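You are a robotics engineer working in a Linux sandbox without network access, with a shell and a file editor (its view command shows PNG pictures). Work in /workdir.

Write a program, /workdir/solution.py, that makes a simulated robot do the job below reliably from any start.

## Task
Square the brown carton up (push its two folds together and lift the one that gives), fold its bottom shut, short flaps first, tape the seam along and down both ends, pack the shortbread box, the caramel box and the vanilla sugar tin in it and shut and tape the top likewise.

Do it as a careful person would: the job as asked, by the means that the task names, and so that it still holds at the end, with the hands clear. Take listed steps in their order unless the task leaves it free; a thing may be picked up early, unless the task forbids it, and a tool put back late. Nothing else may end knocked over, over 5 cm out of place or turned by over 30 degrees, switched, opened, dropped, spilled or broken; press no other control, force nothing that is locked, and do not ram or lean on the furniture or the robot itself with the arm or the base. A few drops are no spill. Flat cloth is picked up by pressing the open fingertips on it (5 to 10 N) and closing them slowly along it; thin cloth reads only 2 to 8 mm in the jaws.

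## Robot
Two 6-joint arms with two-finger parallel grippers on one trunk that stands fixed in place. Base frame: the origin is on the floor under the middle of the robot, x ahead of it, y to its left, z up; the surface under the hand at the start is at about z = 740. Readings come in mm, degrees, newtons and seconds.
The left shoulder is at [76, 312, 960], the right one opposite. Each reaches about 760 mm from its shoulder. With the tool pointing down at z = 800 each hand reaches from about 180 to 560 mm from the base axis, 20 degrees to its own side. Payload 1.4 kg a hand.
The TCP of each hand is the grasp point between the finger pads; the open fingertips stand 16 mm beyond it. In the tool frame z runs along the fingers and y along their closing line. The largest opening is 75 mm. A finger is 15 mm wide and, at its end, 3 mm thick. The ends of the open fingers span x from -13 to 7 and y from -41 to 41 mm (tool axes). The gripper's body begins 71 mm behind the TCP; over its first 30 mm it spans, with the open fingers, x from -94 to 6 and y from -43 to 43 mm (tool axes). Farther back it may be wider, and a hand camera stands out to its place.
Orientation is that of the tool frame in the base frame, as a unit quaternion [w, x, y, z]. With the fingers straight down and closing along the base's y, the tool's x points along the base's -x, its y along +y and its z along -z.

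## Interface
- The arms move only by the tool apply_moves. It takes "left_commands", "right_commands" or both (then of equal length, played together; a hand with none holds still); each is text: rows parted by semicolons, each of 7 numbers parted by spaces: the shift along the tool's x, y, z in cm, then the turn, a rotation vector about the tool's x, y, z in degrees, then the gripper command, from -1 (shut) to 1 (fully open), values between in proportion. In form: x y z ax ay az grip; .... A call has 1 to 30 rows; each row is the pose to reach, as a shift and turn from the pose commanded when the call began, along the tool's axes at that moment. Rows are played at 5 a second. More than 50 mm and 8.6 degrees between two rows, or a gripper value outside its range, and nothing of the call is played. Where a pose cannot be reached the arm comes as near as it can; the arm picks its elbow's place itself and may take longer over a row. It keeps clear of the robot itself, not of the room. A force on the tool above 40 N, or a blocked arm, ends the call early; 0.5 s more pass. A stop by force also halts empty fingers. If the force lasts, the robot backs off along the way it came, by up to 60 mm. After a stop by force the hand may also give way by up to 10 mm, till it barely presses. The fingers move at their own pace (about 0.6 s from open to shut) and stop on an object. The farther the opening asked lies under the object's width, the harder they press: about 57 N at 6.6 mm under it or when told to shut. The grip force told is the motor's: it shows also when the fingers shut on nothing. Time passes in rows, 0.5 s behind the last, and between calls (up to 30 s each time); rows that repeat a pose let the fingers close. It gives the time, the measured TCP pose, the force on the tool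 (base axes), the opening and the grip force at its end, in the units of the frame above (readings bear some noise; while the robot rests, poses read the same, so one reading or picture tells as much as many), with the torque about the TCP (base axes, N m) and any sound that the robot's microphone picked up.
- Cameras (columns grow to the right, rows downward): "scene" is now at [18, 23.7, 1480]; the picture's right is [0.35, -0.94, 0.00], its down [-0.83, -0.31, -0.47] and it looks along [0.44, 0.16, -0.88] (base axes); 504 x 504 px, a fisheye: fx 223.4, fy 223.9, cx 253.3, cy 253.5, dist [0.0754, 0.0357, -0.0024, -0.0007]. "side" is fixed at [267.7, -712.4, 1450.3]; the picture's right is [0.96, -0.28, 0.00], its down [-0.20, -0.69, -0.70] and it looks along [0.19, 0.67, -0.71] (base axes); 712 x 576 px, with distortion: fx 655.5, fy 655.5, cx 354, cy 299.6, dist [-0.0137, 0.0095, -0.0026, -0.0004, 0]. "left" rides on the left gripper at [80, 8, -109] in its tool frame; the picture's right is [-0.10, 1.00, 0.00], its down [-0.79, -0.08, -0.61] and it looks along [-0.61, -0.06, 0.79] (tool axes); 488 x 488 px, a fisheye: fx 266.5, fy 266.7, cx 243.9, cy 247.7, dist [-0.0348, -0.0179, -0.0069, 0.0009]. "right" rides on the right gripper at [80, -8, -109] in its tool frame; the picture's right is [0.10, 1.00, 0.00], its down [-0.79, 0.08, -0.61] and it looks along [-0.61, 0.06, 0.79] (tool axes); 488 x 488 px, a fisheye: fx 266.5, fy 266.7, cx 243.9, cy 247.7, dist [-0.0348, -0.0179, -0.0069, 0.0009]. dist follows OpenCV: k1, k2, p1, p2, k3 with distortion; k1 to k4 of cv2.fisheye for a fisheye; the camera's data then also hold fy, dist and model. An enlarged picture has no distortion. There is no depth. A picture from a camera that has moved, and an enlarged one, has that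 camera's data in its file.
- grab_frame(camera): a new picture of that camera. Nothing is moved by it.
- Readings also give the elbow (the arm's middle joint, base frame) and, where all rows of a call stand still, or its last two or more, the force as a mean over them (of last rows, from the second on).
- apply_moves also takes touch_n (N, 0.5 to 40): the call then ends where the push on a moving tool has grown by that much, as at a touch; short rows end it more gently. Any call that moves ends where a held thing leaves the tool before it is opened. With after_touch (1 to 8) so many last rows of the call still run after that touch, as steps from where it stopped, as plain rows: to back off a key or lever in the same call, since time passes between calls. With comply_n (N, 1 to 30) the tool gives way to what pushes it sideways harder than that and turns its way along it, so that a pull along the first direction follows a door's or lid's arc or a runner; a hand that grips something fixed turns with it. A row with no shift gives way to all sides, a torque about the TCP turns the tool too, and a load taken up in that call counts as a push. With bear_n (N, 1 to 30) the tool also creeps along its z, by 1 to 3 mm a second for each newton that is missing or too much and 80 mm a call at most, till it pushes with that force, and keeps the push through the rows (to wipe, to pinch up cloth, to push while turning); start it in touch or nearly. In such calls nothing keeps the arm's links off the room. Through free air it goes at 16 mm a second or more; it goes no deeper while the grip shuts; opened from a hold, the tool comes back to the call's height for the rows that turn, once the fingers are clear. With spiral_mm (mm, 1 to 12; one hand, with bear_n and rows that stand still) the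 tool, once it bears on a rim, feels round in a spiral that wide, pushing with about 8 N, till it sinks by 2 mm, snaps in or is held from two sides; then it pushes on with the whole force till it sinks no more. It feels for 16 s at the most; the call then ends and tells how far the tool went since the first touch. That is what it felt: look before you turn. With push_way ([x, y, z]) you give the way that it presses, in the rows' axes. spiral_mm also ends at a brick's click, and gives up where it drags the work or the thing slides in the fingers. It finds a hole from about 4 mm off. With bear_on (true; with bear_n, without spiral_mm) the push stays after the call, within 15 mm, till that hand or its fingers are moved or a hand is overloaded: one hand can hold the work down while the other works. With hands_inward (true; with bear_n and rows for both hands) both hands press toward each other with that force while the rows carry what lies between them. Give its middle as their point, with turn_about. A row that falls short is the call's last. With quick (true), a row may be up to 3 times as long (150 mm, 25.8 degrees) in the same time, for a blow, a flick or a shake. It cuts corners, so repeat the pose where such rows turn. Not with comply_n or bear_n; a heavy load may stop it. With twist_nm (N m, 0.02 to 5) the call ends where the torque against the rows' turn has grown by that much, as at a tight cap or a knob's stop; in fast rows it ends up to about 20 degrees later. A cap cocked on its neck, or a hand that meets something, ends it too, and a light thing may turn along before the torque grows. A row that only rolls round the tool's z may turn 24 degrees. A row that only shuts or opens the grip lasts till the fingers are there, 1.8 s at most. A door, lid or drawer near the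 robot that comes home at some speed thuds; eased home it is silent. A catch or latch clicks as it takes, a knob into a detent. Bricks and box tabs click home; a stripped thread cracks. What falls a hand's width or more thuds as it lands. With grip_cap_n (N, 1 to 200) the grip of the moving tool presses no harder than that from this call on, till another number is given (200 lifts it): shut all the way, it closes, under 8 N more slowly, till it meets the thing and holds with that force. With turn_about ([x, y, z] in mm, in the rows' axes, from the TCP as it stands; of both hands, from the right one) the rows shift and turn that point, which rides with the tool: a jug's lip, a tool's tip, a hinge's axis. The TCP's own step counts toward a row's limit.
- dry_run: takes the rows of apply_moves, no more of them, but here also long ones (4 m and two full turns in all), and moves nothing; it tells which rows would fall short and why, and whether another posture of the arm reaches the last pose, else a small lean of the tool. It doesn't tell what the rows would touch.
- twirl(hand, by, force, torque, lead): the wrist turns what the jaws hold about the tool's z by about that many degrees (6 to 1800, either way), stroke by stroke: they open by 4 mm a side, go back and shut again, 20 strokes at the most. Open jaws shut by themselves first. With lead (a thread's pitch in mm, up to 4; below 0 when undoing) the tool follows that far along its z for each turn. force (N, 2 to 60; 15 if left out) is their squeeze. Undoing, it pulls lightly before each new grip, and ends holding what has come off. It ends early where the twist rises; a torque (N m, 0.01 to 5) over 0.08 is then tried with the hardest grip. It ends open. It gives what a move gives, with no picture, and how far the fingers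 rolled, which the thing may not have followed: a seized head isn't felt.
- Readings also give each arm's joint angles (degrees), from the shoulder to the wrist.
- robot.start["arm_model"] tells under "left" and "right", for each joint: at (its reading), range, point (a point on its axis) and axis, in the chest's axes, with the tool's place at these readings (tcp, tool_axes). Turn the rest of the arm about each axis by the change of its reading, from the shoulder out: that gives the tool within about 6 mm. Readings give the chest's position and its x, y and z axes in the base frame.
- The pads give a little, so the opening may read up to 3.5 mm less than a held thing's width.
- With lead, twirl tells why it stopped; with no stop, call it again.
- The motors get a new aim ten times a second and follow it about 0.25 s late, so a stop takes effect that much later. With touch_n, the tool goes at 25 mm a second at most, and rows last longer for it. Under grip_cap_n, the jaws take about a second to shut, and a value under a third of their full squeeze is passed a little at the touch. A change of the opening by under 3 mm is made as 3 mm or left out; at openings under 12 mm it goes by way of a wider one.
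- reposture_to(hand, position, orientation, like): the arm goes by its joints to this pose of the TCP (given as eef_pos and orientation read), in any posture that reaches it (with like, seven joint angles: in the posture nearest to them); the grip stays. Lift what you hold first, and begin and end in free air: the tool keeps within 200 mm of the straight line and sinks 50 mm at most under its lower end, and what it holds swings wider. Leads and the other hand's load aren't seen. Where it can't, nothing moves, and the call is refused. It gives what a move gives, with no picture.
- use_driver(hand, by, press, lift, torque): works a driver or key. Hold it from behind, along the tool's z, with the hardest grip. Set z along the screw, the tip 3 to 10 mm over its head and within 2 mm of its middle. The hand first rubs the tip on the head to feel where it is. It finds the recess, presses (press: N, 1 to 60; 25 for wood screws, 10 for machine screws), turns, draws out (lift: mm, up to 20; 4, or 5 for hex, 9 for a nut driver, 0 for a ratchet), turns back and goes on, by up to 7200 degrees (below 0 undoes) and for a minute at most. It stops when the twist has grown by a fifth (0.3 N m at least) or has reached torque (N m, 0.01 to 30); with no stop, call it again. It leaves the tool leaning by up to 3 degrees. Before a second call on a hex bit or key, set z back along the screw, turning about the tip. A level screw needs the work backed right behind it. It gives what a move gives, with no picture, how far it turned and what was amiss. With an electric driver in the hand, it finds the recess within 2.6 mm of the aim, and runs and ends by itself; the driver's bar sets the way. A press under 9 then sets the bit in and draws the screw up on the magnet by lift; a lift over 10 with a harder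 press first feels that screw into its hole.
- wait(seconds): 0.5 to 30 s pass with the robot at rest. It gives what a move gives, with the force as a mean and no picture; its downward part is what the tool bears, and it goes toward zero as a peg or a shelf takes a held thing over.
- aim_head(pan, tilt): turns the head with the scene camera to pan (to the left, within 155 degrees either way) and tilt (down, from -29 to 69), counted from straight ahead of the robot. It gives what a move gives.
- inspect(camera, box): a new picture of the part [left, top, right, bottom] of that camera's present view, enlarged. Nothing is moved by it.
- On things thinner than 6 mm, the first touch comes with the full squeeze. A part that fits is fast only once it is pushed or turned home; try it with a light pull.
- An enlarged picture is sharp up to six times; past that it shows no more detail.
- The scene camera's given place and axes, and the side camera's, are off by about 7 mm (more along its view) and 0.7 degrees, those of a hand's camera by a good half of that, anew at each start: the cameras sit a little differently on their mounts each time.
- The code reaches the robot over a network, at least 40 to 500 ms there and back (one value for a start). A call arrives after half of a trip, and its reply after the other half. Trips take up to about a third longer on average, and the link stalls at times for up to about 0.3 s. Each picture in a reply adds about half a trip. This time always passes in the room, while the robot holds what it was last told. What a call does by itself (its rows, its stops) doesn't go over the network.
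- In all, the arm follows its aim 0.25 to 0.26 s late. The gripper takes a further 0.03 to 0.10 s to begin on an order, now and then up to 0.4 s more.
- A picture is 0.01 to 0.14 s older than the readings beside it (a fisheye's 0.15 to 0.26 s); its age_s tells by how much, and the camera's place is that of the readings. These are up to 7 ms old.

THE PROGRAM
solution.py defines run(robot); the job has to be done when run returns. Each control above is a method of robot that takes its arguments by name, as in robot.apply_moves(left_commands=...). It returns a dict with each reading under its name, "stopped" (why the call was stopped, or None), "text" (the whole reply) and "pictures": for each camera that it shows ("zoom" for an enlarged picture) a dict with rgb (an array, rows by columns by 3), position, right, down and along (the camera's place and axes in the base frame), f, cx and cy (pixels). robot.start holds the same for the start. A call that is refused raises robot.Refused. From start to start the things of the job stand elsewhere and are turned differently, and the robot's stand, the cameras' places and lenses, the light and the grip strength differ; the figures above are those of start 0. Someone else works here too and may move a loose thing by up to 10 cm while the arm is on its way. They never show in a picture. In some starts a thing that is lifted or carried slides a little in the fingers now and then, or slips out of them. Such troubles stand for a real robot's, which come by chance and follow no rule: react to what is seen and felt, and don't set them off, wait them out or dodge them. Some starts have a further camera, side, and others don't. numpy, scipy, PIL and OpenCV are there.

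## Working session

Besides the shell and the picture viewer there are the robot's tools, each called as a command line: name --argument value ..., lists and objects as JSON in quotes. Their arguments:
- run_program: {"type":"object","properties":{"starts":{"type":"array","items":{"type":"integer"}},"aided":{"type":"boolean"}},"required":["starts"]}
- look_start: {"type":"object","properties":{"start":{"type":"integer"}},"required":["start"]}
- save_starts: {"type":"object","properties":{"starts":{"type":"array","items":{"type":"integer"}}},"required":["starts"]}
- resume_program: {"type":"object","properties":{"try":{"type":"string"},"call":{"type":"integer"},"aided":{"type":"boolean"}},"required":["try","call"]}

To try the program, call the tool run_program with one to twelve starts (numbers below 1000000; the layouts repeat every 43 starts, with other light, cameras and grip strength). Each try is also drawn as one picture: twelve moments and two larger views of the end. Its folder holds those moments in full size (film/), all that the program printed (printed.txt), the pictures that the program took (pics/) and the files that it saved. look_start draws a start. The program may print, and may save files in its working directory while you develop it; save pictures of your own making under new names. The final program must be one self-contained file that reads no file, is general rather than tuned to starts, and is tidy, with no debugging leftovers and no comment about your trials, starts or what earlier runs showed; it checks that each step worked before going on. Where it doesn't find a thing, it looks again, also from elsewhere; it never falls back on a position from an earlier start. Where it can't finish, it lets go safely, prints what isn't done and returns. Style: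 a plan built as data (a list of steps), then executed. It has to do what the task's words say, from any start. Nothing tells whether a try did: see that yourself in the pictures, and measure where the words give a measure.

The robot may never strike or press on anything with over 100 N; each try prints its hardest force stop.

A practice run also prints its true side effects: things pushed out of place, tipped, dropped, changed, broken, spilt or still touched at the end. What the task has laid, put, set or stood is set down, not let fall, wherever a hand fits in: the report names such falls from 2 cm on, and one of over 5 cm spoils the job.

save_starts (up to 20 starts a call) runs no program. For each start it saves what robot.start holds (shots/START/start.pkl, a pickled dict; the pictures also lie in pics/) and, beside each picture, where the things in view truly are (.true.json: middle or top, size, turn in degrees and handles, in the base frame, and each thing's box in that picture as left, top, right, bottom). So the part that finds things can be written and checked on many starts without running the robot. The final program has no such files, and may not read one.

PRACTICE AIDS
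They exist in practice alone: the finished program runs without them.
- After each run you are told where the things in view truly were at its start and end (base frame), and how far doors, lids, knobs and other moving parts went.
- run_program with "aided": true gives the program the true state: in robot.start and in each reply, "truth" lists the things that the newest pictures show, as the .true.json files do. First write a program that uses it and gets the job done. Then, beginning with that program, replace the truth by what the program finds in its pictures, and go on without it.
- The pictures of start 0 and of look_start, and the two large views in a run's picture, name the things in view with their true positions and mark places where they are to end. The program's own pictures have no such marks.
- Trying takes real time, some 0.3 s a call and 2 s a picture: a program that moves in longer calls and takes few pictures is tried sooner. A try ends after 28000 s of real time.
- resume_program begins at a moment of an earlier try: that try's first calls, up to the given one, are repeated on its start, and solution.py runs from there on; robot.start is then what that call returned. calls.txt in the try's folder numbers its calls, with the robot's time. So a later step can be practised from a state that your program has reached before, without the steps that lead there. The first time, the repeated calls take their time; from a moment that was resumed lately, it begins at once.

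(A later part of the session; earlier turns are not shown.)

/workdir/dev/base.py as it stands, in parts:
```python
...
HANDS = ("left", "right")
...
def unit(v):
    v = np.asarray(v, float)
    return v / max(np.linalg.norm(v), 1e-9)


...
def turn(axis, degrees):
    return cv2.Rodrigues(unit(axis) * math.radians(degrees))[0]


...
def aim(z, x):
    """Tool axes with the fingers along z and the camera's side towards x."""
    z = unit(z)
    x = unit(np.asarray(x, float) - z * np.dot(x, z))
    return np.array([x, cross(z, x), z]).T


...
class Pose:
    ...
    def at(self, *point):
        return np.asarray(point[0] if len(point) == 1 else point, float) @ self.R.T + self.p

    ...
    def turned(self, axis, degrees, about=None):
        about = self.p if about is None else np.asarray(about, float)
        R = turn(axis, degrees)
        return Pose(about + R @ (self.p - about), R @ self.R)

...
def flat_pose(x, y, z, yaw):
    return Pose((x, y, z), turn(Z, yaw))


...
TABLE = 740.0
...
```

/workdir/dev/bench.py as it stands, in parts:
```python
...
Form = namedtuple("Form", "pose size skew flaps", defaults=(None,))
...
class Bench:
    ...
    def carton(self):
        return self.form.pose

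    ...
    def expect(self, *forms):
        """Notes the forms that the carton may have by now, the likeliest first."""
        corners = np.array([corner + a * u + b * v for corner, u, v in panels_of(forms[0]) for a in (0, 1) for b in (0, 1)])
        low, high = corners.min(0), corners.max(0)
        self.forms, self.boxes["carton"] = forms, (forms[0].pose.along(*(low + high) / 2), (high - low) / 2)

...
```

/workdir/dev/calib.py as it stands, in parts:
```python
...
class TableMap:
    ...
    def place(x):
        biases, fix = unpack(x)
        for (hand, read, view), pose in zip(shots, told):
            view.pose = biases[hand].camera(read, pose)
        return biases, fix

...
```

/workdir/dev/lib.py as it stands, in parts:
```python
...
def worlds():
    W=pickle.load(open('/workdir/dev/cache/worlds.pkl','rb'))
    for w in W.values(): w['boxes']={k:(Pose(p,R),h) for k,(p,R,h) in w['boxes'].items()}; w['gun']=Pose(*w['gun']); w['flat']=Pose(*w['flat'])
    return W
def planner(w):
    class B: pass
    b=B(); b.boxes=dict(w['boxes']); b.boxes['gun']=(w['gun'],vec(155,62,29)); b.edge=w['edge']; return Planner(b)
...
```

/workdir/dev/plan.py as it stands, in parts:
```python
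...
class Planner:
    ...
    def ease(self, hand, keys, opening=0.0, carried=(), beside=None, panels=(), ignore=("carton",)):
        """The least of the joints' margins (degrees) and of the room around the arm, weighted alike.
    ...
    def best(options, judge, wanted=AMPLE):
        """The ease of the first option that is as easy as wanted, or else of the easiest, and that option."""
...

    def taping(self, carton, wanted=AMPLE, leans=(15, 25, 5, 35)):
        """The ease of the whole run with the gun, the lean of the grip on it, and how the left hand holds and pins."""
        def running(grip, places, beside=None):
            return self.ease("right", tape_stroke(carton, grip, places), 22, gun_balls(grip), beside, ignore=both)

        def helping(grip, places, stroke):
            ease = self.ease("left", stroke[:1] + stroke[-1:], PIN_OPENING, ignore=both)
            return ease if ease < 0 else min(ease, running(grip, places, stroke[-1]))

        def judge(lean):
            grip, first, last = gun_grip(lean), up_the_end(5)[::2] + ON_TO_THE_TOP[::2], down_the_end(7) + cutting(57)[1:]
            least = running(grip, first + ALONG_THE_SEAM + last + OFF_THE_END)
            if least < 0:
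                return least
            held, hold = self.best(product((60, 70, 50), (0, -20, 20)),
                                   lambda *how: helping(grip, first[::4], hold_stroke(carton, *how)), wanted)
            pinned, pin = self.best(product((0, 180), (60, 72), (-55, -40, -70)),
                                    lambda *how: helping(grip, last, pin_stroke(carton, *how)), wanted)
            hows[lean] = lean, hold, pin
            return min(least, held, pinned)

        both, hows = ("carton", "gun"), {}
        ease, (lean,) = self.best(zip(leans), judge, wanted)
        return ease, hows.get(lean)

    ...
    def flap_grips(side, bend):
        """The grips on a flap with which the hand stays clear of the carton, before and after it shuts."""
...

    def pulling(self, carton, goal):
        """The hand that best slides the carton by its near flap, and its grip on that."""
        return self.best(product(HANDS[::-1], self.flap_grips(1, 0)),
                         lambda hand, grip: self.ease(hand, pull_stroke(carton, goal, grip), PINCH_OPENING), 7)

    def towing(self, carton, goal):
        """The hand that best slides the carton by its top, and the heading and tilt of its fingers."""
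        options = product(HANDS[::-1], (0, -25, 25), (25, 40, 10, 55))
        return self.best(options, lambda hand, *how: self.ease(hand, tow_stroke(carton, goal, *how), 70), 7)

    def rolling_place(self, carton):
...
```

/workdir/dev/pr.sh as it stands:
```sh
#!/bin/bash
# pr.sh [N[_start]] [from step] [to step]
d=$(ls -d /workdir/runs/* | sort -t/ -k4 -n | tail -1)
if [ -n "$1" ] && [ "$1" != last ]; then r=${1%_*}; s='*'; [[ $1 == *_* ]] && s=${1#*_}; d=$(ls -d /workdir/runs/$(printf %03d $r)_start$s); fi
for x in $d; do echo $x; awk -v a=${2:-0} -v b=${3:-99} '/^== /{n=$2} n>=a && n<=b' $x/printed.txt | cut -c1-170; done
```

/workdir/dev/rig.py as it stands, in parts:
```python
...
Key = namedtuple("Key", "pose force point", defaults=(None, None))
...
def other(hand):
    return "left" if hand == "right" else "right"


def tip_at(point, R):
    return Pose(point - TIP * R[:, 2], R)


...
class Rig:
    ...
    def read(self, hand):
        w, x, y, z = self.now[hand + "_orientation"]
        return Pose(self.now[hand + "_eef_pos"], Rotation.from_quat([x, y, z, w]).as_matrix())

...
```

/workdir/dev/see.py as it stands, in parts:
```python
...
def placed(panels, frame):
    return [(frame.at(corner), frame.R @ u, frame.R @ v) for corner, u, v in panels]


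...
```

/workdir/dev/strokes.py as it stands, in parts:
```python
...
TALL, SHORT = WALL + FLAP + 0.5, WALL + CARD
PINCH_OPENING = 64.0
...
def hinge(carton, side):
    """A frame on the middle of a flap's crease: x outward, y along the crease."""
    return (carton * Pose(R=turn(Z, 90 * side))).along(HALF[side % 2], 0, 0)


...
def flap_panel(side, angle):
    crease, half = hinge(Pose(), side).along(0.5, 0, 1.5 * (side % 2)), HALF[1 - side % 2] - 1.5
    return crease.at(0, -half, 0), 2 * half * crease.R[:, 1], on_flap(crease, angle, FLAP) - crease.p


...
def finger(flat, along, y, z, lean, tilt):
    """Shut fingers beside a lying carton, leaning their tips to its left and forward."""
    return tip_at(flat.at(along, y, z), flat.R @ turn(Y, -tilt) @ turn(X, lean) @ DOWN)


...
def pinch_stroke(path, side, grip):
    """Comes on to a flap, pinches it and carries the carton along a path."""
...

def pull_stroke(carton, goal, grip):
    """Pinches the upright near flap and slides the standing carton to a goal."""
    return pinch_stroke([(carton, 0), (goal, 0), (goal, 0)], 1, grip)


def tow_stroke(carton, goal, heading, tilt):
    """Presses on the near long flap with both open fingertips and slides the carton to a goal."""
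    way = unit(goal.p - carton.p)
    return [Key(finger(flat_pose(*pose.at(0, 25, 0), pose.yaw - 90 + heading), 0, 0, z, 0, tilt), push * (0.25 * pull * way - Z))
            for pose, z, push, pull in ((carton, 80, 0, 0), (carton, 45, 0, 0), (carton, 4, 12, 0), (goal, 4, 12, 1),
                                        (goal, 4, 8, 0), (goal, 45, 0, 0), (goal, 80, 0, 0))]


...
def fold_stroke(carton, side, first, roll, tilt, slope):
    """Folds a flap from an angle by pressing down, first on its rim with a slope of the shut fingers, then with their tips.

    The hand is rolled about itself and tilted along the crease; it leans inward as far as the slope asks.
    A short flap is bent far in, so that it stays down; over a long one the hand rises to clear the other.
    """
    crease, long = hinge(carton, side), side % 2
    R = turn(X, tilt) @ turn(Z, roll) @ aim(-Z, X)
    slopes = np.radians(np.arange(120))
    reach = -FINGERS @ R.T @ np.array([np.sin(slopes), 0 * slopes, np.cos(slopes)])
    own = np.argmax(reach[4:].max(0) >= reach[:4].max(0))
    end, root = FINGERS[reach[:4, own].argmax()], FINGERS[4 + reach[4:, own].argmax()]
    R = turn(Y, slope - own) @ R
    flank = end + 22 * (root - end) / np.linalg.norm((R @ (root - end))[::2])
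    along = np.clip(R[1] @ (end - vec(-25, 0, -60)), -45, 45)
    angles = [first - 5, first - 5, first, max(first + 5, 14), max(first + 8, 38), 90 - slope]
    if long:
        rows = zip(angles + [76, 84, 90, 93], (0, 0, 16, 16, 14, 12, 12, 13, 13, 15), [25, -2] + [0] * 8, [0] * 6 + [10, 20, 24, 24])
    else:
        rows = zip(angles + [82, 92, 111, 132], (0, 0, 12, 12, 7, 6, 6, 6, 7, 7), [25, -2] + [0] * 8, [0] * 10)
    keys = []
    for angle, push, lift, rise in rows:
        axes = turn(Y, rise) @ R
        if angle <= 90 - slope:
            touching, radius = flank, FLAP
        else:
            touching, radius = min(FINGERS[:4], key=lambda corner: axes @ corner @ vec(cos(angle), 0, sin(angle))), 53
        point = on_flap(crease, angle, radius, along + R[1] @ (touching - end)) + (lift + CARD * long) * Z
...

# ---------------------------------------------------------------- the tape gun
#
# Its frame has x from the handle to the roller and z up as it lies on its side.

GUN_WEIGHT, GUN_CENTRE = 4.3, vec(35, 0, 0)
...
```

```bash
cd /workdir/dev; ./sheet.py 110_2 211,221,251,257,265,293 3 500; cp /tmp/a.png /tmp/b.png; ./pr.sh 110_4 4 10 | grep -v "plan folding" | awk '/^== 10 .*\[1\]/{exit} {print}'
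```

```text
/workdir/runs/110_start2 6 (1500, 1000)
/workdir/runs/110_start4
== 4 stand it bottom up [0] call 117 t 234 cpu 20
  plan sealing_place [450.0 -150.0 916.5 | x -0.64 0.77 0.00]
  plan raising ('13', ([450.0 -150.0 916.5 | x -0.64 0.77 0.00], 'left', (1, -50, 20.0), 28, 0))
  see carton (504 -177 9) sc 0.42 sk90 lying err (1.2 0.5 -0.5)
  see carton (433 -145 129) sc 0.35 sk78  err (-1.3 1.8 0.1)
   flaps (2, 0, 0, -4) 78
== 5 fold the bottom's left short flap [0] call 128 t 266 cpu 23
  see carton (435 -147 129) sc 0.35 sk78  err (0.1 0.5 -0.4)
  see carton (426 -134 126) sc 0.35 sk90  err (1.4 -0.0 -0.5)
   rest (84, 0, 0, -4) 90
 <> c(362 -177 866) y-53 t90 bb=-5 lb=85 lw=87 
== 6 fold the bottom's right short flap [0] call 137 t 316 cpu 24
  see carton (426 -134 126) sc 0.33 sk90  err (1.4 -0.6 -0.7)
  see carton (439 -147 126) sc 0.37 sk90  err (1.7 0.0 -0.4)
   rest (84, 0, 84, -4) 90
 <> c(373 -190 866) y-54 t90 bb=-5 lb=85 rb=82 lw=87 
== 7 fold the bottom's near long flap [0] call 146 t 367 cpu 25
  see carton (439 -146 126) sc 0.33 sk90  err (1.7 1.2 0.1)
  see carton (445 -142 127) sc 0.37 sk90  err (0.7 0.2 -0.0)
   rest (84, 51, 84, -4) 90
 <> c(382 -188 866) y-53 t90 bb=-5 fb=53 lb=88 rb=86 lw=88 
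== 8 fold the bottom's far long flap [0] call 155 t 415 cpu 27
  see carton (445 -142 127) sc 0.33 sk90  err (0.7 0.2 -0.0)
  see carton (439 -147 127) sc 0.34 sk90  err (2.7 -0.6 -0.1)
   rest (84, 51, 84, 54) 90
 <> c(375 -193 866) y-52 t90 bb=53 fb=53 lb=88 rb=88 lw=90 
== 9 tape the bottom along and down both ends [0] call 164 t 465 cpu 28
  plan taping ('5', (25, (50, 0), (180, 72, -55)))
  plan sealing_place [450.0 -150.0 916.5 | x -0.64 0.77 0.00]
  plan towing ('15', ('right', 0, 25))
  see carton (439 -147 128) sc 0.37 sk90  err (2.7 -0.6 0.2)
  see carton (452 -145 130) sc 0.41 sk90  err (2.2 -0.7 0.2)
  plan taping ('14', (15, (50, 0), (180, 72, -55)))
  plan taping ('14', (15, (50, 0), (180, 72, -55)))
  see tape gun (516 -619 17) sc 0.48  err (-2.0 0.9 -0.2)
  plan parking ('12', ([519.5 -604.9 778.0 | x 0.89 0.46 0.00],))
  see tape gun (529 -618 16) sc 0.59  err (11.0 2.3 -1.0)
  see tape gun (530 -618 18) sc 0.57  err (12.3 1.5 0.3)
    grip 0.40 moved (8 16)
  see tape gun (529 -615 26) sc 0.64  err (3.0 -0.2 0.5)
  see tape gun (529 -616 25) sc 0.61  err (3.0 -0.8 -0.1)
  plan taping ('14', (15, (50, 0), (180, 72, -55)))
  see carton (452 -146 130) sc 0.38 sk90  err (2.2 -1.3 0.2)
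hold    L(399 -84 919) F(-1 2 16) o24.6
 <> c(391 -194 866) y-49 t90 bb=90 fb=90 lb=90 rb=90 lw=90 
    grip 0.68 moved (0 1)
   roll (-123, -5, 105, 5, 0) rr roller(-120 2 -10) slant 106 F(-5 -1 -6)
   roll (-55, 16, 80, 1, 7) rrr roller(-49 1 15) slant 81 F(-1 1 4)
    grip 0.67 moved (0 0)
   roll (95, 16, 38, 1, 7) rrrrrrrr roller(96 -0 14) slant 39 F(-2 1 2)
    grip 0.72 moved (0 0)
   roll (123, 6, 38, 0, 2)  roller(127 0 -3) slant 39 F(0 -1 -4)
   roll (123, -8, 38, -7, 0) r roller(104 13 -4) slant 34 F(4 1 -4)
   roll (123, -58, 38, -7, 1) r roller(104 15 -56) slant 34 F(5 0 -4)
   ! 224 heard: snap
   roll (123, -58, 57, -5, 0) s roller(106 5 -54) slant 53 F(4 1 -4)
   roll (160, 40, 55, 0, 0)  roller(157 -2 39) slant 54 F(-1 -0 -5)
    grip 0.78 moved (0 1)
  see carton (460 -155 134) sc 0.40 sk90  err (-0.9 0.4 -0.1)
   orange [[0.42, 0.74, 0.42], [0.63, 1.48, 0.56]]
== 10 roll it on to its side [0] call 237 t 651 cpu 34
  plan clamping ('-50', {'right': (0, 45, 30)})
  plan towing ('15', ('right', 0, 25))
  see carton (460 -154 134) sc 0.37 sk90  err (-0.7 1.0 -0.1)
  see carton (452 -152 133) sc 0.43 sk90  err (-0.7 0.3 0.1)
  plan clamping ('3', {'right': (0, 35, 75), 'left': (0, 45, 30)})
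  plan towing ('15', ('right', 0, 25))
  see carton (452 -152 133) sc 0.40 sk90  err (-0.7 0.9 0.1)
  see carton (450 -151 132) sc 0.43 sk90  err (-0.7 1.0 0.1)
  plan clamping ('7', {'right': (0, 35, 75), 'left': (0, 45, 30)})
  plan packing_place [490.0 -180.0 844.0 | x -0.64 0.77 0.00]
  plan rolling ('7', ([420.0 -170.0 740.0 | x 0.98 0.21 0.00], 65))
  plan clamping ('7', {'right': (0, 35, 75), 'left': (30, 45, 45)})
  see carton (449 -151 132) sc 0.46 sk90  err (-1.3 1.0 0.1)
  see carton (434 -168 101) sc 0.39 (retry 0.21) sk90  err (2.6 -0.4 -0.6)
TROUBLE the carton has not rolled over @ ['lay_down']
 <> c(507 -152 792) y-79 t90 bb=90 fb=90 lb=90 rb=90 lw=90 
  see carton (434 -168 101) sc 0.36 sk90  err (2.6 -0.4 0.0)
```

View /tmp/b.png

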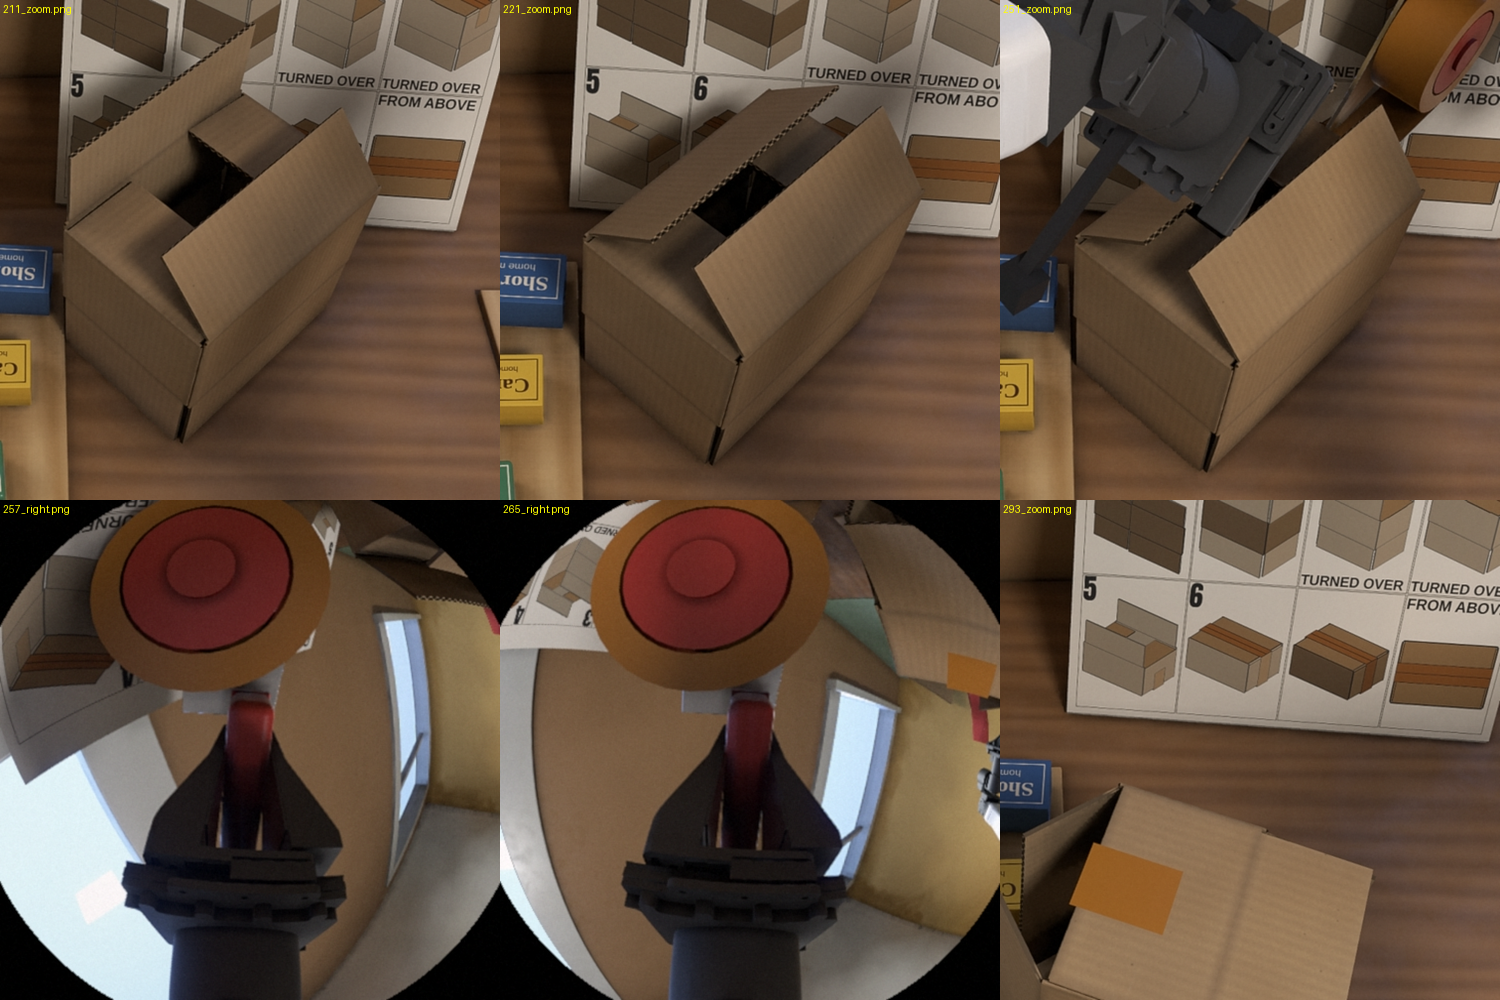

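```bash
cd /workdir/dev; ./pr.sh 110_0 4 18 | grep -v "^   sq\|plant" | awk '{ if ($0!=prev) print; prev=$0 }' | cut -c1-130 | grep -v "roll (\|grip 0\|see tape"; ./pr.sh 110_4 5 8 | grep "plan folding" | uniq
```

```text
/workdir/runs/110_start0
== 4 stand it bottom up [0] call 123 t 258 cpu 21
  plan sealing_place [450.0 -150.0 916.5 | x -0.64 0.77 0.00]
  plan raising ('12', ([450.0 -150.0 916.5 | x -0.64 0.77 0.00], 'left', (1, -50, 20.0), 40, 0))
  see carton (433 -158 -4) sc 0.41 sk90 lying err (-0.5 0.9 -0.3)
  see carton (452 -143 131) sc 0.36 sk82  err (-0.3 2.6 -0.6)
   flaps (0, 0, 0, -6) 82
== 5 fold the bottom's left short flap [0] call 133 t 290 cpu 24
  plan folding ('15', ('right', 0, -15, 22))
  see carton (453 -144 131) sc 0.34 sk82  err (0.3 2.0 -0.6)
  see carton (444 -133 131) sc 0.36 sk86  err (-2.1 1.1 0.6)
   rest (84, 0, 0, -6) 86.0
 <> c(385 -182 866) y-49 t90 bb=-8 lb=84 lw=87 
== 6 fold the bottom's right short flap [0] call 142 t 342 cpu 26
  plan folding ('13', ('right', -15, 15, 22))
  see carton (445 -133 131) sc 0.35 sk86  err (-1.5 1.1 0.6)
  see carton (459 -146 130) sc 0.37 sk88  err (0.7 1.8 0.3)
   rest (84, 0, 84, -6) 88.0
 <> c(397 -195 866) y-50 t90 bb=-9 lb=83 rb=81 lw=87 
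== 7 fold the bottom's near long flap [0] call 151 t 394 cpu 27
  plan folding ('12', ('right', 0, 45, 22))
  see carton (458 -146 130) sc 0.38 sk88  err (-0.0 1.8 0.3)
  see carton (469 -135 132) sc 0.35 sk88  err (-1.7 3.4 0.0)
   rest (84, 54, 84, -6) 88.0
 <> c(412 -188 866) y-48 t90 bb=-9 fb=53 lb=88 rb=86 lw=88 
== 8 fold the bottom's far long flap [0] call 160 t 442 cpu 28
  plan folding ('8', ('right', 60, 15, 22))
  plan folding ('13', ('right', 60, 15, 17))
  see carton (469 -135 132) sc 0.33 sk88  err (-1.7 3.4 0.0)
  see carton (464 -139 132) sc 0.39 sk90  err (-2.0 3.2 0.0)
   rest (84, 54, 84, 54) 90
 <> c(408 -193 866) y-48 t90 bb=53 fb=53 lb=88 rb=88 ft=2 lw=90 
== 9 tape the bottom along and down both ends [0] call 169 t 493 cpu 30
  plan taping ('11', (15, (50, 0), (0, 60, -55)))
  plan parking ('10', ([462.4 -563.6 778.0 | x 0.92 0.40 0.00],))
  plan taping ('11', (15, (50, 0), (0, 60, -55)))
  see carton (469 -143 132) sc 0.30 sk90  err (2.7 -0.1 0.0)
  plan taping ('11', (15, (50, 0), (0, 60, -55)))
  see carton (469 -143 132) sc 0.31 sk90  err (2.7 -0.1 0.0)
hold    L(415 -82 918) F(-0 2 14) o24.6
 <> c(409 -192 866) y-48 t90 bb=90 fb=90 lb=90 rb=90 lw=90 
   ! 221 heard: snap
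  see carton (498 -135 145) sc 0.39 sk90  err (1.3 -0.4 0.1)
   orange [[0.46, 0.96, 0.47], [0.59, 1.41, 0.59]]
== 10 roll it on to its side [0] call 234 t 662 cpu 35
  plan clamping ('-50', {'right': (0, 45, 30)})
  plan towing ('15', ('right', 0, 25))
  see carton (498 -135 145) sc 0.35 sk90  err (1.3 -0.4 0.1)
  see carton (453 -127 135) sc 0.40 (retry 0.22) sk90  err (1.1 0.4 0.1)
  plan clamping ('8', {'right': (0, 35, 75), 'left': (0, 45, 30)})
  plan packing_place [465.0 -150.0 844.0 | x -0.64 0.77 0.00]
  plan rolling ('8', ([420.0 -170.0 740.0 | x 0.98 0.21 0.00], 65))
  plan clamping ('8', {'right': (0, 35, 75), 'left': (0, 45, 30)})
  see carton (451 -125 135) sc 0.39 sk90  err (-1.4 2.3 0.1)
  see carton (417 -171 13) sc 0.54 sk90 lying err (-35.9 -7.6 0.8)
== 11 stand it on its bottom [0] call 250 t 718 cpu 40
  plan packing_place [465.0 -150.0 844.0 | x -0.64 0.77 0.00]
  plan raising ('13', ([465.0 -150.0 844.0 | x -0.64 0.77 0.00], 'left', (1, -40, 16.0), 28, 0))
  see carton (416 -171 13) sc 0.59 sk90 lying err (-36.6 -7.6 0.5)
  see carton (453 -156 129) sc 0.35 sk90  err (-0.6 1.8 -0.3)
   flaps (0, 0, 2, -4) 90
== 12 pack the shortbread box [0] call 260 t 749 cpu 44
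  goods short [np.float64(0.66)] (605 149 769 58) (607 149 769 58)
  plan relaying ('12', ([325.0 15.0 760.0 | x 0.50 0.87 0.00], -1))
  plan relaying ('11', ([340.0 30.0 760.0 | x 0.94 0.34 0.00], 1))
   picking 13 (1, -15, -7, 0)
   refind 0.77 top 0.96 (607 150 58) (607 149 769 58)
picked  L(607 154 794) F(-2 1 -2) o55.9
down    L(341 32 759) F(-0 1 4) o54.3
   refind 0.69 top 0.81 (342 30 21) (341 31 760 20)
picked  R(338 28 788) F(0 1 -3) o53.9
  see carton (454 -156 129) sc 0.33 sk90  err (0.1 1.7 -0.2)
down    R(431 -180 772) F(1 -1 6) o53.9
   inside 0.22
  see carton (448 -161 128) sc 0.36 sk90  err (-0.7 1.7 -0.4)
== 13 pack the caramel box [0] call 292 t 824 cpu 46
  goods caram [np.float64(0.65)] (515 203 766 62) (517 203 766 62)
  plan relaying ('10', ([325.0 15.0 757.5 | x 0.94 0.34 0.00], 1))
   picking 15 (1, 0, 0, 0)
   refind 0.57 top 0.98 (518 204 62) (517 203 766 62)
picked  L(517 209 792) F(0 0 -2) o49.7
down    L(327 17 753) F(-1 -0 2) o49.7
   refind 0.18 top 0.00 (342 7 21) (340 62 757 21)
TROUBLE the caramel box is not where it was @ ['pack', 'pick', 'hover', '<lambda>', 'refind_goods']
 <> c(509 -115 792) y-52 t90 bb=90 fb=90 lb=90 rb=90 ft=-7 lw=90 
  see carton (448 -161 128) sc 0.39 sk90  err (-0.7 1.7 -0.1)
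== 13 pack the caramel box [1] call 320 t 886 cpu 48
  goods caram [np.float64(0.7)] (339 63 758 21) (340 62 757 21)
  plan relaying ('10', ([325.0 15.0 757.5 | x 0.94 0.34 0.00], 1))
   refind 0.69 top 1.00 (340 63 21) (340 62 757 21)
picked  R(338 59 784) F(0 2 -1) o49.7
  see carton (448 -161 128) sc 0.35 sk90  err (-0.7 2.3 -0.1)
down    R(480 -144 767) F(0 -0 4) o49.7
   inside 0.22
  see carton (455 -158 127) sc 0.34 sk90  err (2.1 0.5 -0.1)
== 14 pack the vanilla sugar tin [0] call 340 t 929 cpu 50
  goods vanil [np.float64(0.44)] (429 269 768 66) (431 266 768 66)
  plan relaying ('9', ([325.0 15.0 759.0 | x 0.94 0.34 0.00], 1))
   picking 14 (1, 0, 0, 0)
   refind 0.60 top 0.86 (432 267 66) (431 266 768 66)
picked  L(435 280 797) F(1 -0 -1) o54.8
   !stop 349 stopped in row 5 (left hand): the held thing left the tool; the comman
        L(452 244 882) F(1 -0 1) o4.4 R(292 -390 983) F(-0 -0 0) o61.8 <> c(514 -111 792) y-53 t90 bb=90 fb=90 lb=90 rb=90 ft=-7 l
   ! 349 stopped in row 5 (left hand): the held thing left the tool; the commanded pose is now the measured one
TROUBLE the left arm was stopped on its way @ ['pack', 'relay', 'set_down', 'travel']
 <> c(514 -111 792) y-53 t90 bb=90 fb=90 lb=90 rb=90 ft=-7 lw=90 
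  see carton (454 -157 127) sc 0.38 sk90  err (0.9 1.1 -0.1)
== 14 pack the vanilla sugar tin [1] call 358 t 967 cpu 51
  see carton (454 -158 127) sc 0.34 sk90  err (0.8 0.5 -0.4)
   inside 0.00
  goods vanil [np.float64(0.4), np.float64(0.32), np.float64(0.34)] (433 247 768 55) (437 248 768 55)
  plan relaying ('9', ([325.0 15.0 759.0 | x 0.94 0.34 0.00], 1))
   picking 15 (-1, 0, 0, 0)
   refind 0.59 top 0.89 (439 250 56) (437 248 768 55)
picked  L(430 240 797) F(-1 1 -2) o54.8
down    L(335 20 756) F(-1 0 2) o54.8
   refind 0.52 top 0.74 (326 14 20) (323 14 759 -160)
picked  R(318 9 787) F(0 0 -1) o55.0
  see carton (454 -159 127) sc 0.34 sk90  err (1.4 -0.1 -0.4)
down    R(440 -173 805) F(0 1 4) o54.8
   inside 0.19
  see carton (454 -158 127) sc 0.36 sk90  err (1.2 0.7 -0.1)
== 15 fold the top's left short flap [0] call 397 t 1052 cpu 54
  plan folding ('15', ('right', 0, -15, 22))
  see carton (455 -158 127) sc 0.37 sk90  err (1.8 0.1 -0.4)
  see carton (456 -160 128) sc 0.34 sk90  err (3.0 -1.1 0.1)
   rest (87, 0, 2, -4) 90
 <> c(514 -111 792) y-53 t90 bb=90 fb=90 lb=90 rb=90 ft=-7 lt=76 lw=90 
== 16 fold the top's right short flap [0] call 406 t 1101 cpu 55
  plan folding ('13', ('right', -15, 15, 22))
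  see carton (457 -160 128) sc 0.33 sk90  err (3.6 -1.1 0.1)
  see carton (457 -160 128) sc 0.32 sk90  err (2.6 -1.1 0.1)
   rest (87, 0, 81, -4) 90
 <> c(514 -111 792) y-53 t90 bb=90 fb=90 lb=90 rb=90 ft=-7 lt=76 rt=73 lw=90 
== 17 fold the top's near long flap [0] call 415 t 1152 cpu 56
  plan folding ('9', ('right', 0, 30, 22))
  plan folding ('13', ('right', 15, 30, 22))
  see carton (457 -160 128) sc 0.33 sk90  err (2.6 -1.1 0.1)
   !stop 420 stopped in row 24 (right hand): the force on the tool passed its limit
        L(200 561 983) F(0 -1 -0) R(426 -255 916) F(0 -0 0) <> c(526 -105 792) y-51 t90 bb=90 fb=90 lb=90 rb=90 ft=-7 lt=76 rt=73 
TROUBLE a move was stopped: stopped in row 24 (right hand): the force on the tool passed its limit at 40 N (the readings are from 
 <> c(526 -105 792) y-51 t90 bb=90 fb=90 lb=90 rb=90 ft=-7 lt=76 rt=73 lw=90 
  see carton (470 -154 129) sc 0.38 sk90  err (4.2 -1.2 0.2)
== 17 fold the top's near long flap [1] call 430 t 1180 cpu 58
  plan folding ('9', ('right', 0, 30, 22))
  plan folding ('12', ('right', 15, 30, 22))
  see carton (470 -154 129) sc 0.33 sk90  err (4.3 -0.6 0.2)
  see carton (490 -144 132) sc 0.28 sk90  err (3.2 -0.6 0.0)
   rest (87, 9, 81, -4) 90
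 <> c(545 -92 792) y-48 t90 bb=90 fb=90 lb=90 rb=90 bt=10 ft=-7 lt=76 rt=74 lw=90 
  plan folding ('7', ('right', 0, 30, 22))
  plan folding ('11', ('right', 15, 30, 22))
  see carton (491 -144 132) sc 0.35 sk90  err (3.8 -0.6 0.0)
  see carton (515 -125 134) sc 0.33 sk90  err (-1.3 2.9 0.3)
   rest (87, 51, 81, -4) 90
 <> c(572 -75 792) y-46 t90 bb=90 fb=90 lb=90 rb=90 bt=51 ft=-7 lt=87 rt=87 lw=90 
== 18 fold the top's far long flap [0] call 448 t 1275 cpu 60
  plan folding ('9', ('right', 45, 15, 17))
  plan folding ('11', ('right', 105, 30, 22))
  see carton (515 -125 134) sc 0.30 sk90  err (-1.3 2.9 0.3)
  see carton (513 -126 134) sc 0.37 sk90  err (-2.6 2.8 0.0)
   rest (87, 51, 81, 54) 90
 <> c(571 -75 792) y-45 t90 bb=90 fb=90 lb=90 rb=90 bt=51 ft=53 lt=87 rt=87 lw=90 
  plan folding ('15', ('right', 0, -15, 22))
  plan folding ('15', ('right', -15, 15, 22))
  plan folding ('12', ('right', 15, 45, 22))
  plan folding ('15', ('right', 60, 15, 22))
```

```bash
cd /workdir/dev; cp -r /workdir/dev /tmp/dev_110; python3 - <<'EOF'
def sub(f,a,b,n=1):
    s=open(f).read(); assert s.count(a)>=1,(f,a); assert n==0 or s.count(a)==n,(f,a,s.count(a)); open(f,'w').write(s.replace(a,b))
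sub('strokes.py','''    A short flap is bent far in, so that it stays down; over a long one the hand rises to clear the other.
''','''    A short flap is bent past level; over a long one the hand rises to clear the other.
''')
sub('strokes.py','[82, 92, 111, 132], (0, 0, 12, 12, 7, 6, 6, 6, 7, 7)','[82, 92, 108, 124], (0, 0, 12, 12, 7, 6, 6, 6, 7, 7)')
sub('strokes.py','''

# ---------------------------------------------------------------- the tape gun
''','''

def crimp_stroke(carton, side, facing, tilt, along):
    """Presses a half-folded short flap into the carton with one fingertip, while the other comes down outside the wall."""
    crease = hinge(carton, side)
    R = crease.R @ turn(X, -facing * tilt) @ aim(-Z, facing * Y)
    return [Key(tip_at(crease.at(-inset, facing * along, up), R), -push * Z)
            for inset, up, push in ((5, 85, 0), (5, 35, 0), (5, 0, 4), (9, -30, 6))]


# ---------------------------------------------------------------- the tape gun
''')
sub('strokes.py','''def pull_stroke(carton, goal, grip):
    """Pinches the upright near flap and slides the standing carton to a goal."""
    return pinch_stroke([(carton, 0), (goal, 0), (goal, 0)], 1, grip)
''','''def pull_stroke(carton, goal, side, grip):
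    """Pinches an upright flap and slides the standing carton to a goal."""
    return pinch_stroke([(carton, 0), (goal, 0), (goal, 0)], side, grip)
''')
sub('strokes.py','''    """Presses on the near long flap with both open fingertips and slides the carton to a goal."""
    way = unit(goal.p - carton.p)
    return [Key(finger(flat_pose(*pose.at(0, 25, 0), pose.yaw - 90 + heading), 0, 0, z, 0, tilt), push * (0.25 * pull * way - Z))
            for pose, z, push, pull in ((carton, 80, 0, 0), (carton, 45, 0, 0), (carton, 4, 12, 0), (goal, 4, 12, 1),
                                        (goal, 4, 8, 0), (goal, 45, 0, 0), (goal, 80, 0, 0))]
''','''    """Presses on the middle of the carton's top with both open fingertips and slides it to a goal."""
    way = unit(goal.p - carton.p)
    return [Key(finger(pose.turned(Z, heading - 90), 0, 0, z, 0, tilt), push * (0.25 * pull * way - Z))
            for pose, z, push, pull in ((carton, 80, 0, 0), (carton, 40, 0, 0), (carton, 6, 10, 0), (goal, 6, 10, 1))]
''')
sub('plan.py','''    def taping(self, carton, wanted''','''    def crimping(self, carton, side, wanted=10):
        """The hand with which to pinch a short flap toward its wall, and which way it faces, its tilt and its place."""
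        def judge(hand, *how):
            return self.ease(hand, crimp_stroke(carton, side, *how), 40, panels=panels)

        panels = placed([flap_panel(k, -3) for k in (1, 3)], carton)
        options = [(hand, facing, tilt, along) for tilt in (10, 0, 20) for hand in HANDS[::-1] for facing in (1, -1)
                   for along in (15, 30)]
        return self.best(options, judge, wanted)

    def taping(self, carton, wanted''')
sub('plan.py','''    def pulling(self, carton, goal):
        """The hand that best slides the carton by its near flap, and its grip on that."""
        return self.best(product(HANDS[::-1], self.flap_grips(1, 0)),
                         lambda hand, grip: self.ease(hand, pull_stroke(carton, goal, grip), PINCH_OPENING), 7)

    def towing(self, carton, goal):
        """The hand that best slides the carton by its top, and the heading and tilt of its fingers."""
        options = product(HANDS[::-1], (0, -25, 25), (25, 40, 10, 55))
        return self.best(options, lambda hand, *how: self.ease(hand, tow_stroke(carton, goal, *how), 70), 7)
''','''    def pulling(self, carton, goal, sides):
        """The hand that best slides the carton by one of its upright flaps, that flap's side, and the grip on it."""
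        options = ((hand, side, grip) for side in sides for hand in HANDS[::-1] for grip in self.flap_grips(side, 0))
        return self.best(options, lambda hand, *how: self.ease(hand, pull_stroke(carton, goal, *how), PINCH_OPENING), 7)

    def towing(self, carton, goal, shut):
        """The hand that best slides the carton by its top, and its heading and tilt; on open flaps it straddles the seam."""
        options = product(HANDS[::-1], (0, -25, 25) if shut else (90, -90), (20, 35, 5, 50, -15))
        return self.best(options, lambda hand, *how: self.ease(hand, tow_stroke(carton, goal, *how), 70), 7)
''')
EOF
cat > t.py <<'EOF'
from lib import *
W=worlds(); p=planner(W[0]); 
for H in (TALL,SHORT):
  for c in ((450,-150,130),(475,-141,129),(432,-132,132),(500,-140,130),(420,-170,125)):
    C=flat_pose(*c[:2],TABLE+H,c[2]); p.bench.expect(Form(C,H,90,(60,0,60,0)))
    print(H,c,[ (round(e),h) for e,h in (p.crimping(C,s) for s in (0,2))])
  G=flat_pose(450,-150,TABLE+H,130)
  for c in ((500,-100,130),(516,-77,122),(550,-150,130),(400,-70,130),(480,-240,140),(540,-90,130)):
    C=flat_pose(*c[:2],TABLE+H,c[2]); p.bench.expect(Form(C,H,90,(87,53,87,53)))
    print('  ',c,[(round(e),h) for e,h in (p.towing(C,G,False),p.towing(C,G,True),p.pulling(C,G,[1]),p.pulling(C,G,[3]))])
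EOF
python3 t.py
```

```text
Traceback (most recent call last):
  File "/workdir/dev/t.py", line 5, in <module>
    C=flat_pose(*c[:2],TABLE+H,c[2]); p.bench.expect(Form(C,H,90,(60,0,60,0)))
                                      ^^^^^^^^^^^^^^
AttributeError: 'B' object has no attribute 'expect'
```

```bash
cd /workdir/dev; sed -i 's/; p.bench.expect(Form(C,H,90,([0-9,]*)))//' t.py; python3 t.py
```

```text
176.5 (450, -150, 130) [(10, ('right', 1, 20, 15)), (11, ('right', -1, 20, 30))]
176.5 (475, -141, 129) [(10, ('right', 1, 20, 15)), (6, ('right', -1, 20, 30))]
176.5 (432, -132, 132) [(10, ('right', 1, 20, 15)), (10, ('right', -1, 20, 15))]
176.5 (500, -140, 130) [(10, ('right', 1, 20, 15)), (-50, ('right', 1, 10, 15))]
176.5 (420, -170, 125) [(11, ('right', 1, 10, 30)), (10, ('right', -1, 20, 15))]
   (500, -100, 130) [(15, ('left', -90, 50)), (15, ('right', 0, 35)), (15, ('left', 1, (-1, 40, -40.0))), (15, ('left', 3, (1, -50, 20.0)))]
   (516, -77, 122) [(15, ('left', -90, 50)), (15, ('right', 0, 35)), (15, ('left', 1, (-1, 40, -40.0))), (11, ('left', 3, (1, -50, 20.0)))]
   (550, -150, 130) [(-50, ('right', 90, 20)), (15, ('right', 0, 35)), (15, ('left', 1, (-1, 50, -50.0))), (15, ('left', 3, (1, -60, 24.0)))]
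   (400, -70, 130) [(15, ('left', -90, 35)), (15, ('right', 0, 20)), (15, ('left', 1, (-1, 40, -40.0))), (15, ('left', 3, (1, -40, 40.0)))]
   (480, -240, 140) [(10, ('right', -90, 20)), (12, ('right', 0, 20)), (6, ('right', 1, (-1, 40, -16.0))), (15, ('left', 3, (1, -60, 24.0)))]
   (540, -90, 130) [(15, ('left', -90, 50)), (15, ('right', 0, 35)), (11, ('left', 1, (-1, 40, -40.0))), (15, ('left', 3, (1, -50, 50.0)))]
104.0 (450, -150, 130) [(15, ('right', 1, 10, 15)), (12, ('right', -1, 10, 15))]
104.0 (475, -141, 129) [(15, ('right', 1, 10, 15)), (10, ('right', -1, 20, 15))]
104.0 (432, -132, 132) [(15, ('right', 1, 10, 15)), (15, ('right', -1, 10, 15))]
104.0 (500, -140, 130) [(15, ('right', 1, 10, 15)), (10, ('right', -1, 20, 15))]
104.0 (420, -170, 125) [(15, ('right', 1, 10, 15)), (15, ('right', -1, 10, 15))]
   (500, -100, 130) [(8, ('right', 90, -15)), (15, ('right', 0, 20)), (12, ('right', 1, (1, 0, -0.0))), (15, ('left', 3, (1, -40, 16.0)))]
   (516, -77, 122) [(12, ('left', -90, 35)), (15, ('right', 0, 20)), (7, ('right', 1, (1, 0, -0.0))), (15, ('left', 3, (1, -40, 40.0)))]
   (550, -150, 130) [(11, ('right', -90, 35)), (15, ('right', 0, 20)), (10, ('right', 1, (1, 10, -4.0))), (15, ('left', 3, (1, -50, 50.0)))]
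   (400, -70, 130) [(12, ('right', 90, 5)), (15, ('right', 0, 20)), (12, ('right', 1, (1, 0, -0.0))), (15, ('left', 3, (1, -40, 16.0)))]
   (480, -240, 140) [(15, ('right', -90, 20)), (15, ('right', 0, 20)), (11, ('right', 1, (-1, 0, -0.0))), (11, ('left', 3, (1, -50, 20.0)))]
   (540, -90, 130) [(15, ('left', -90, 50)), (10, ('right', 0, 20)), (11, ('right', 1, (1, 10, -4.0))), (13, ('left', 3, (1, -40, 40.0)))]
```

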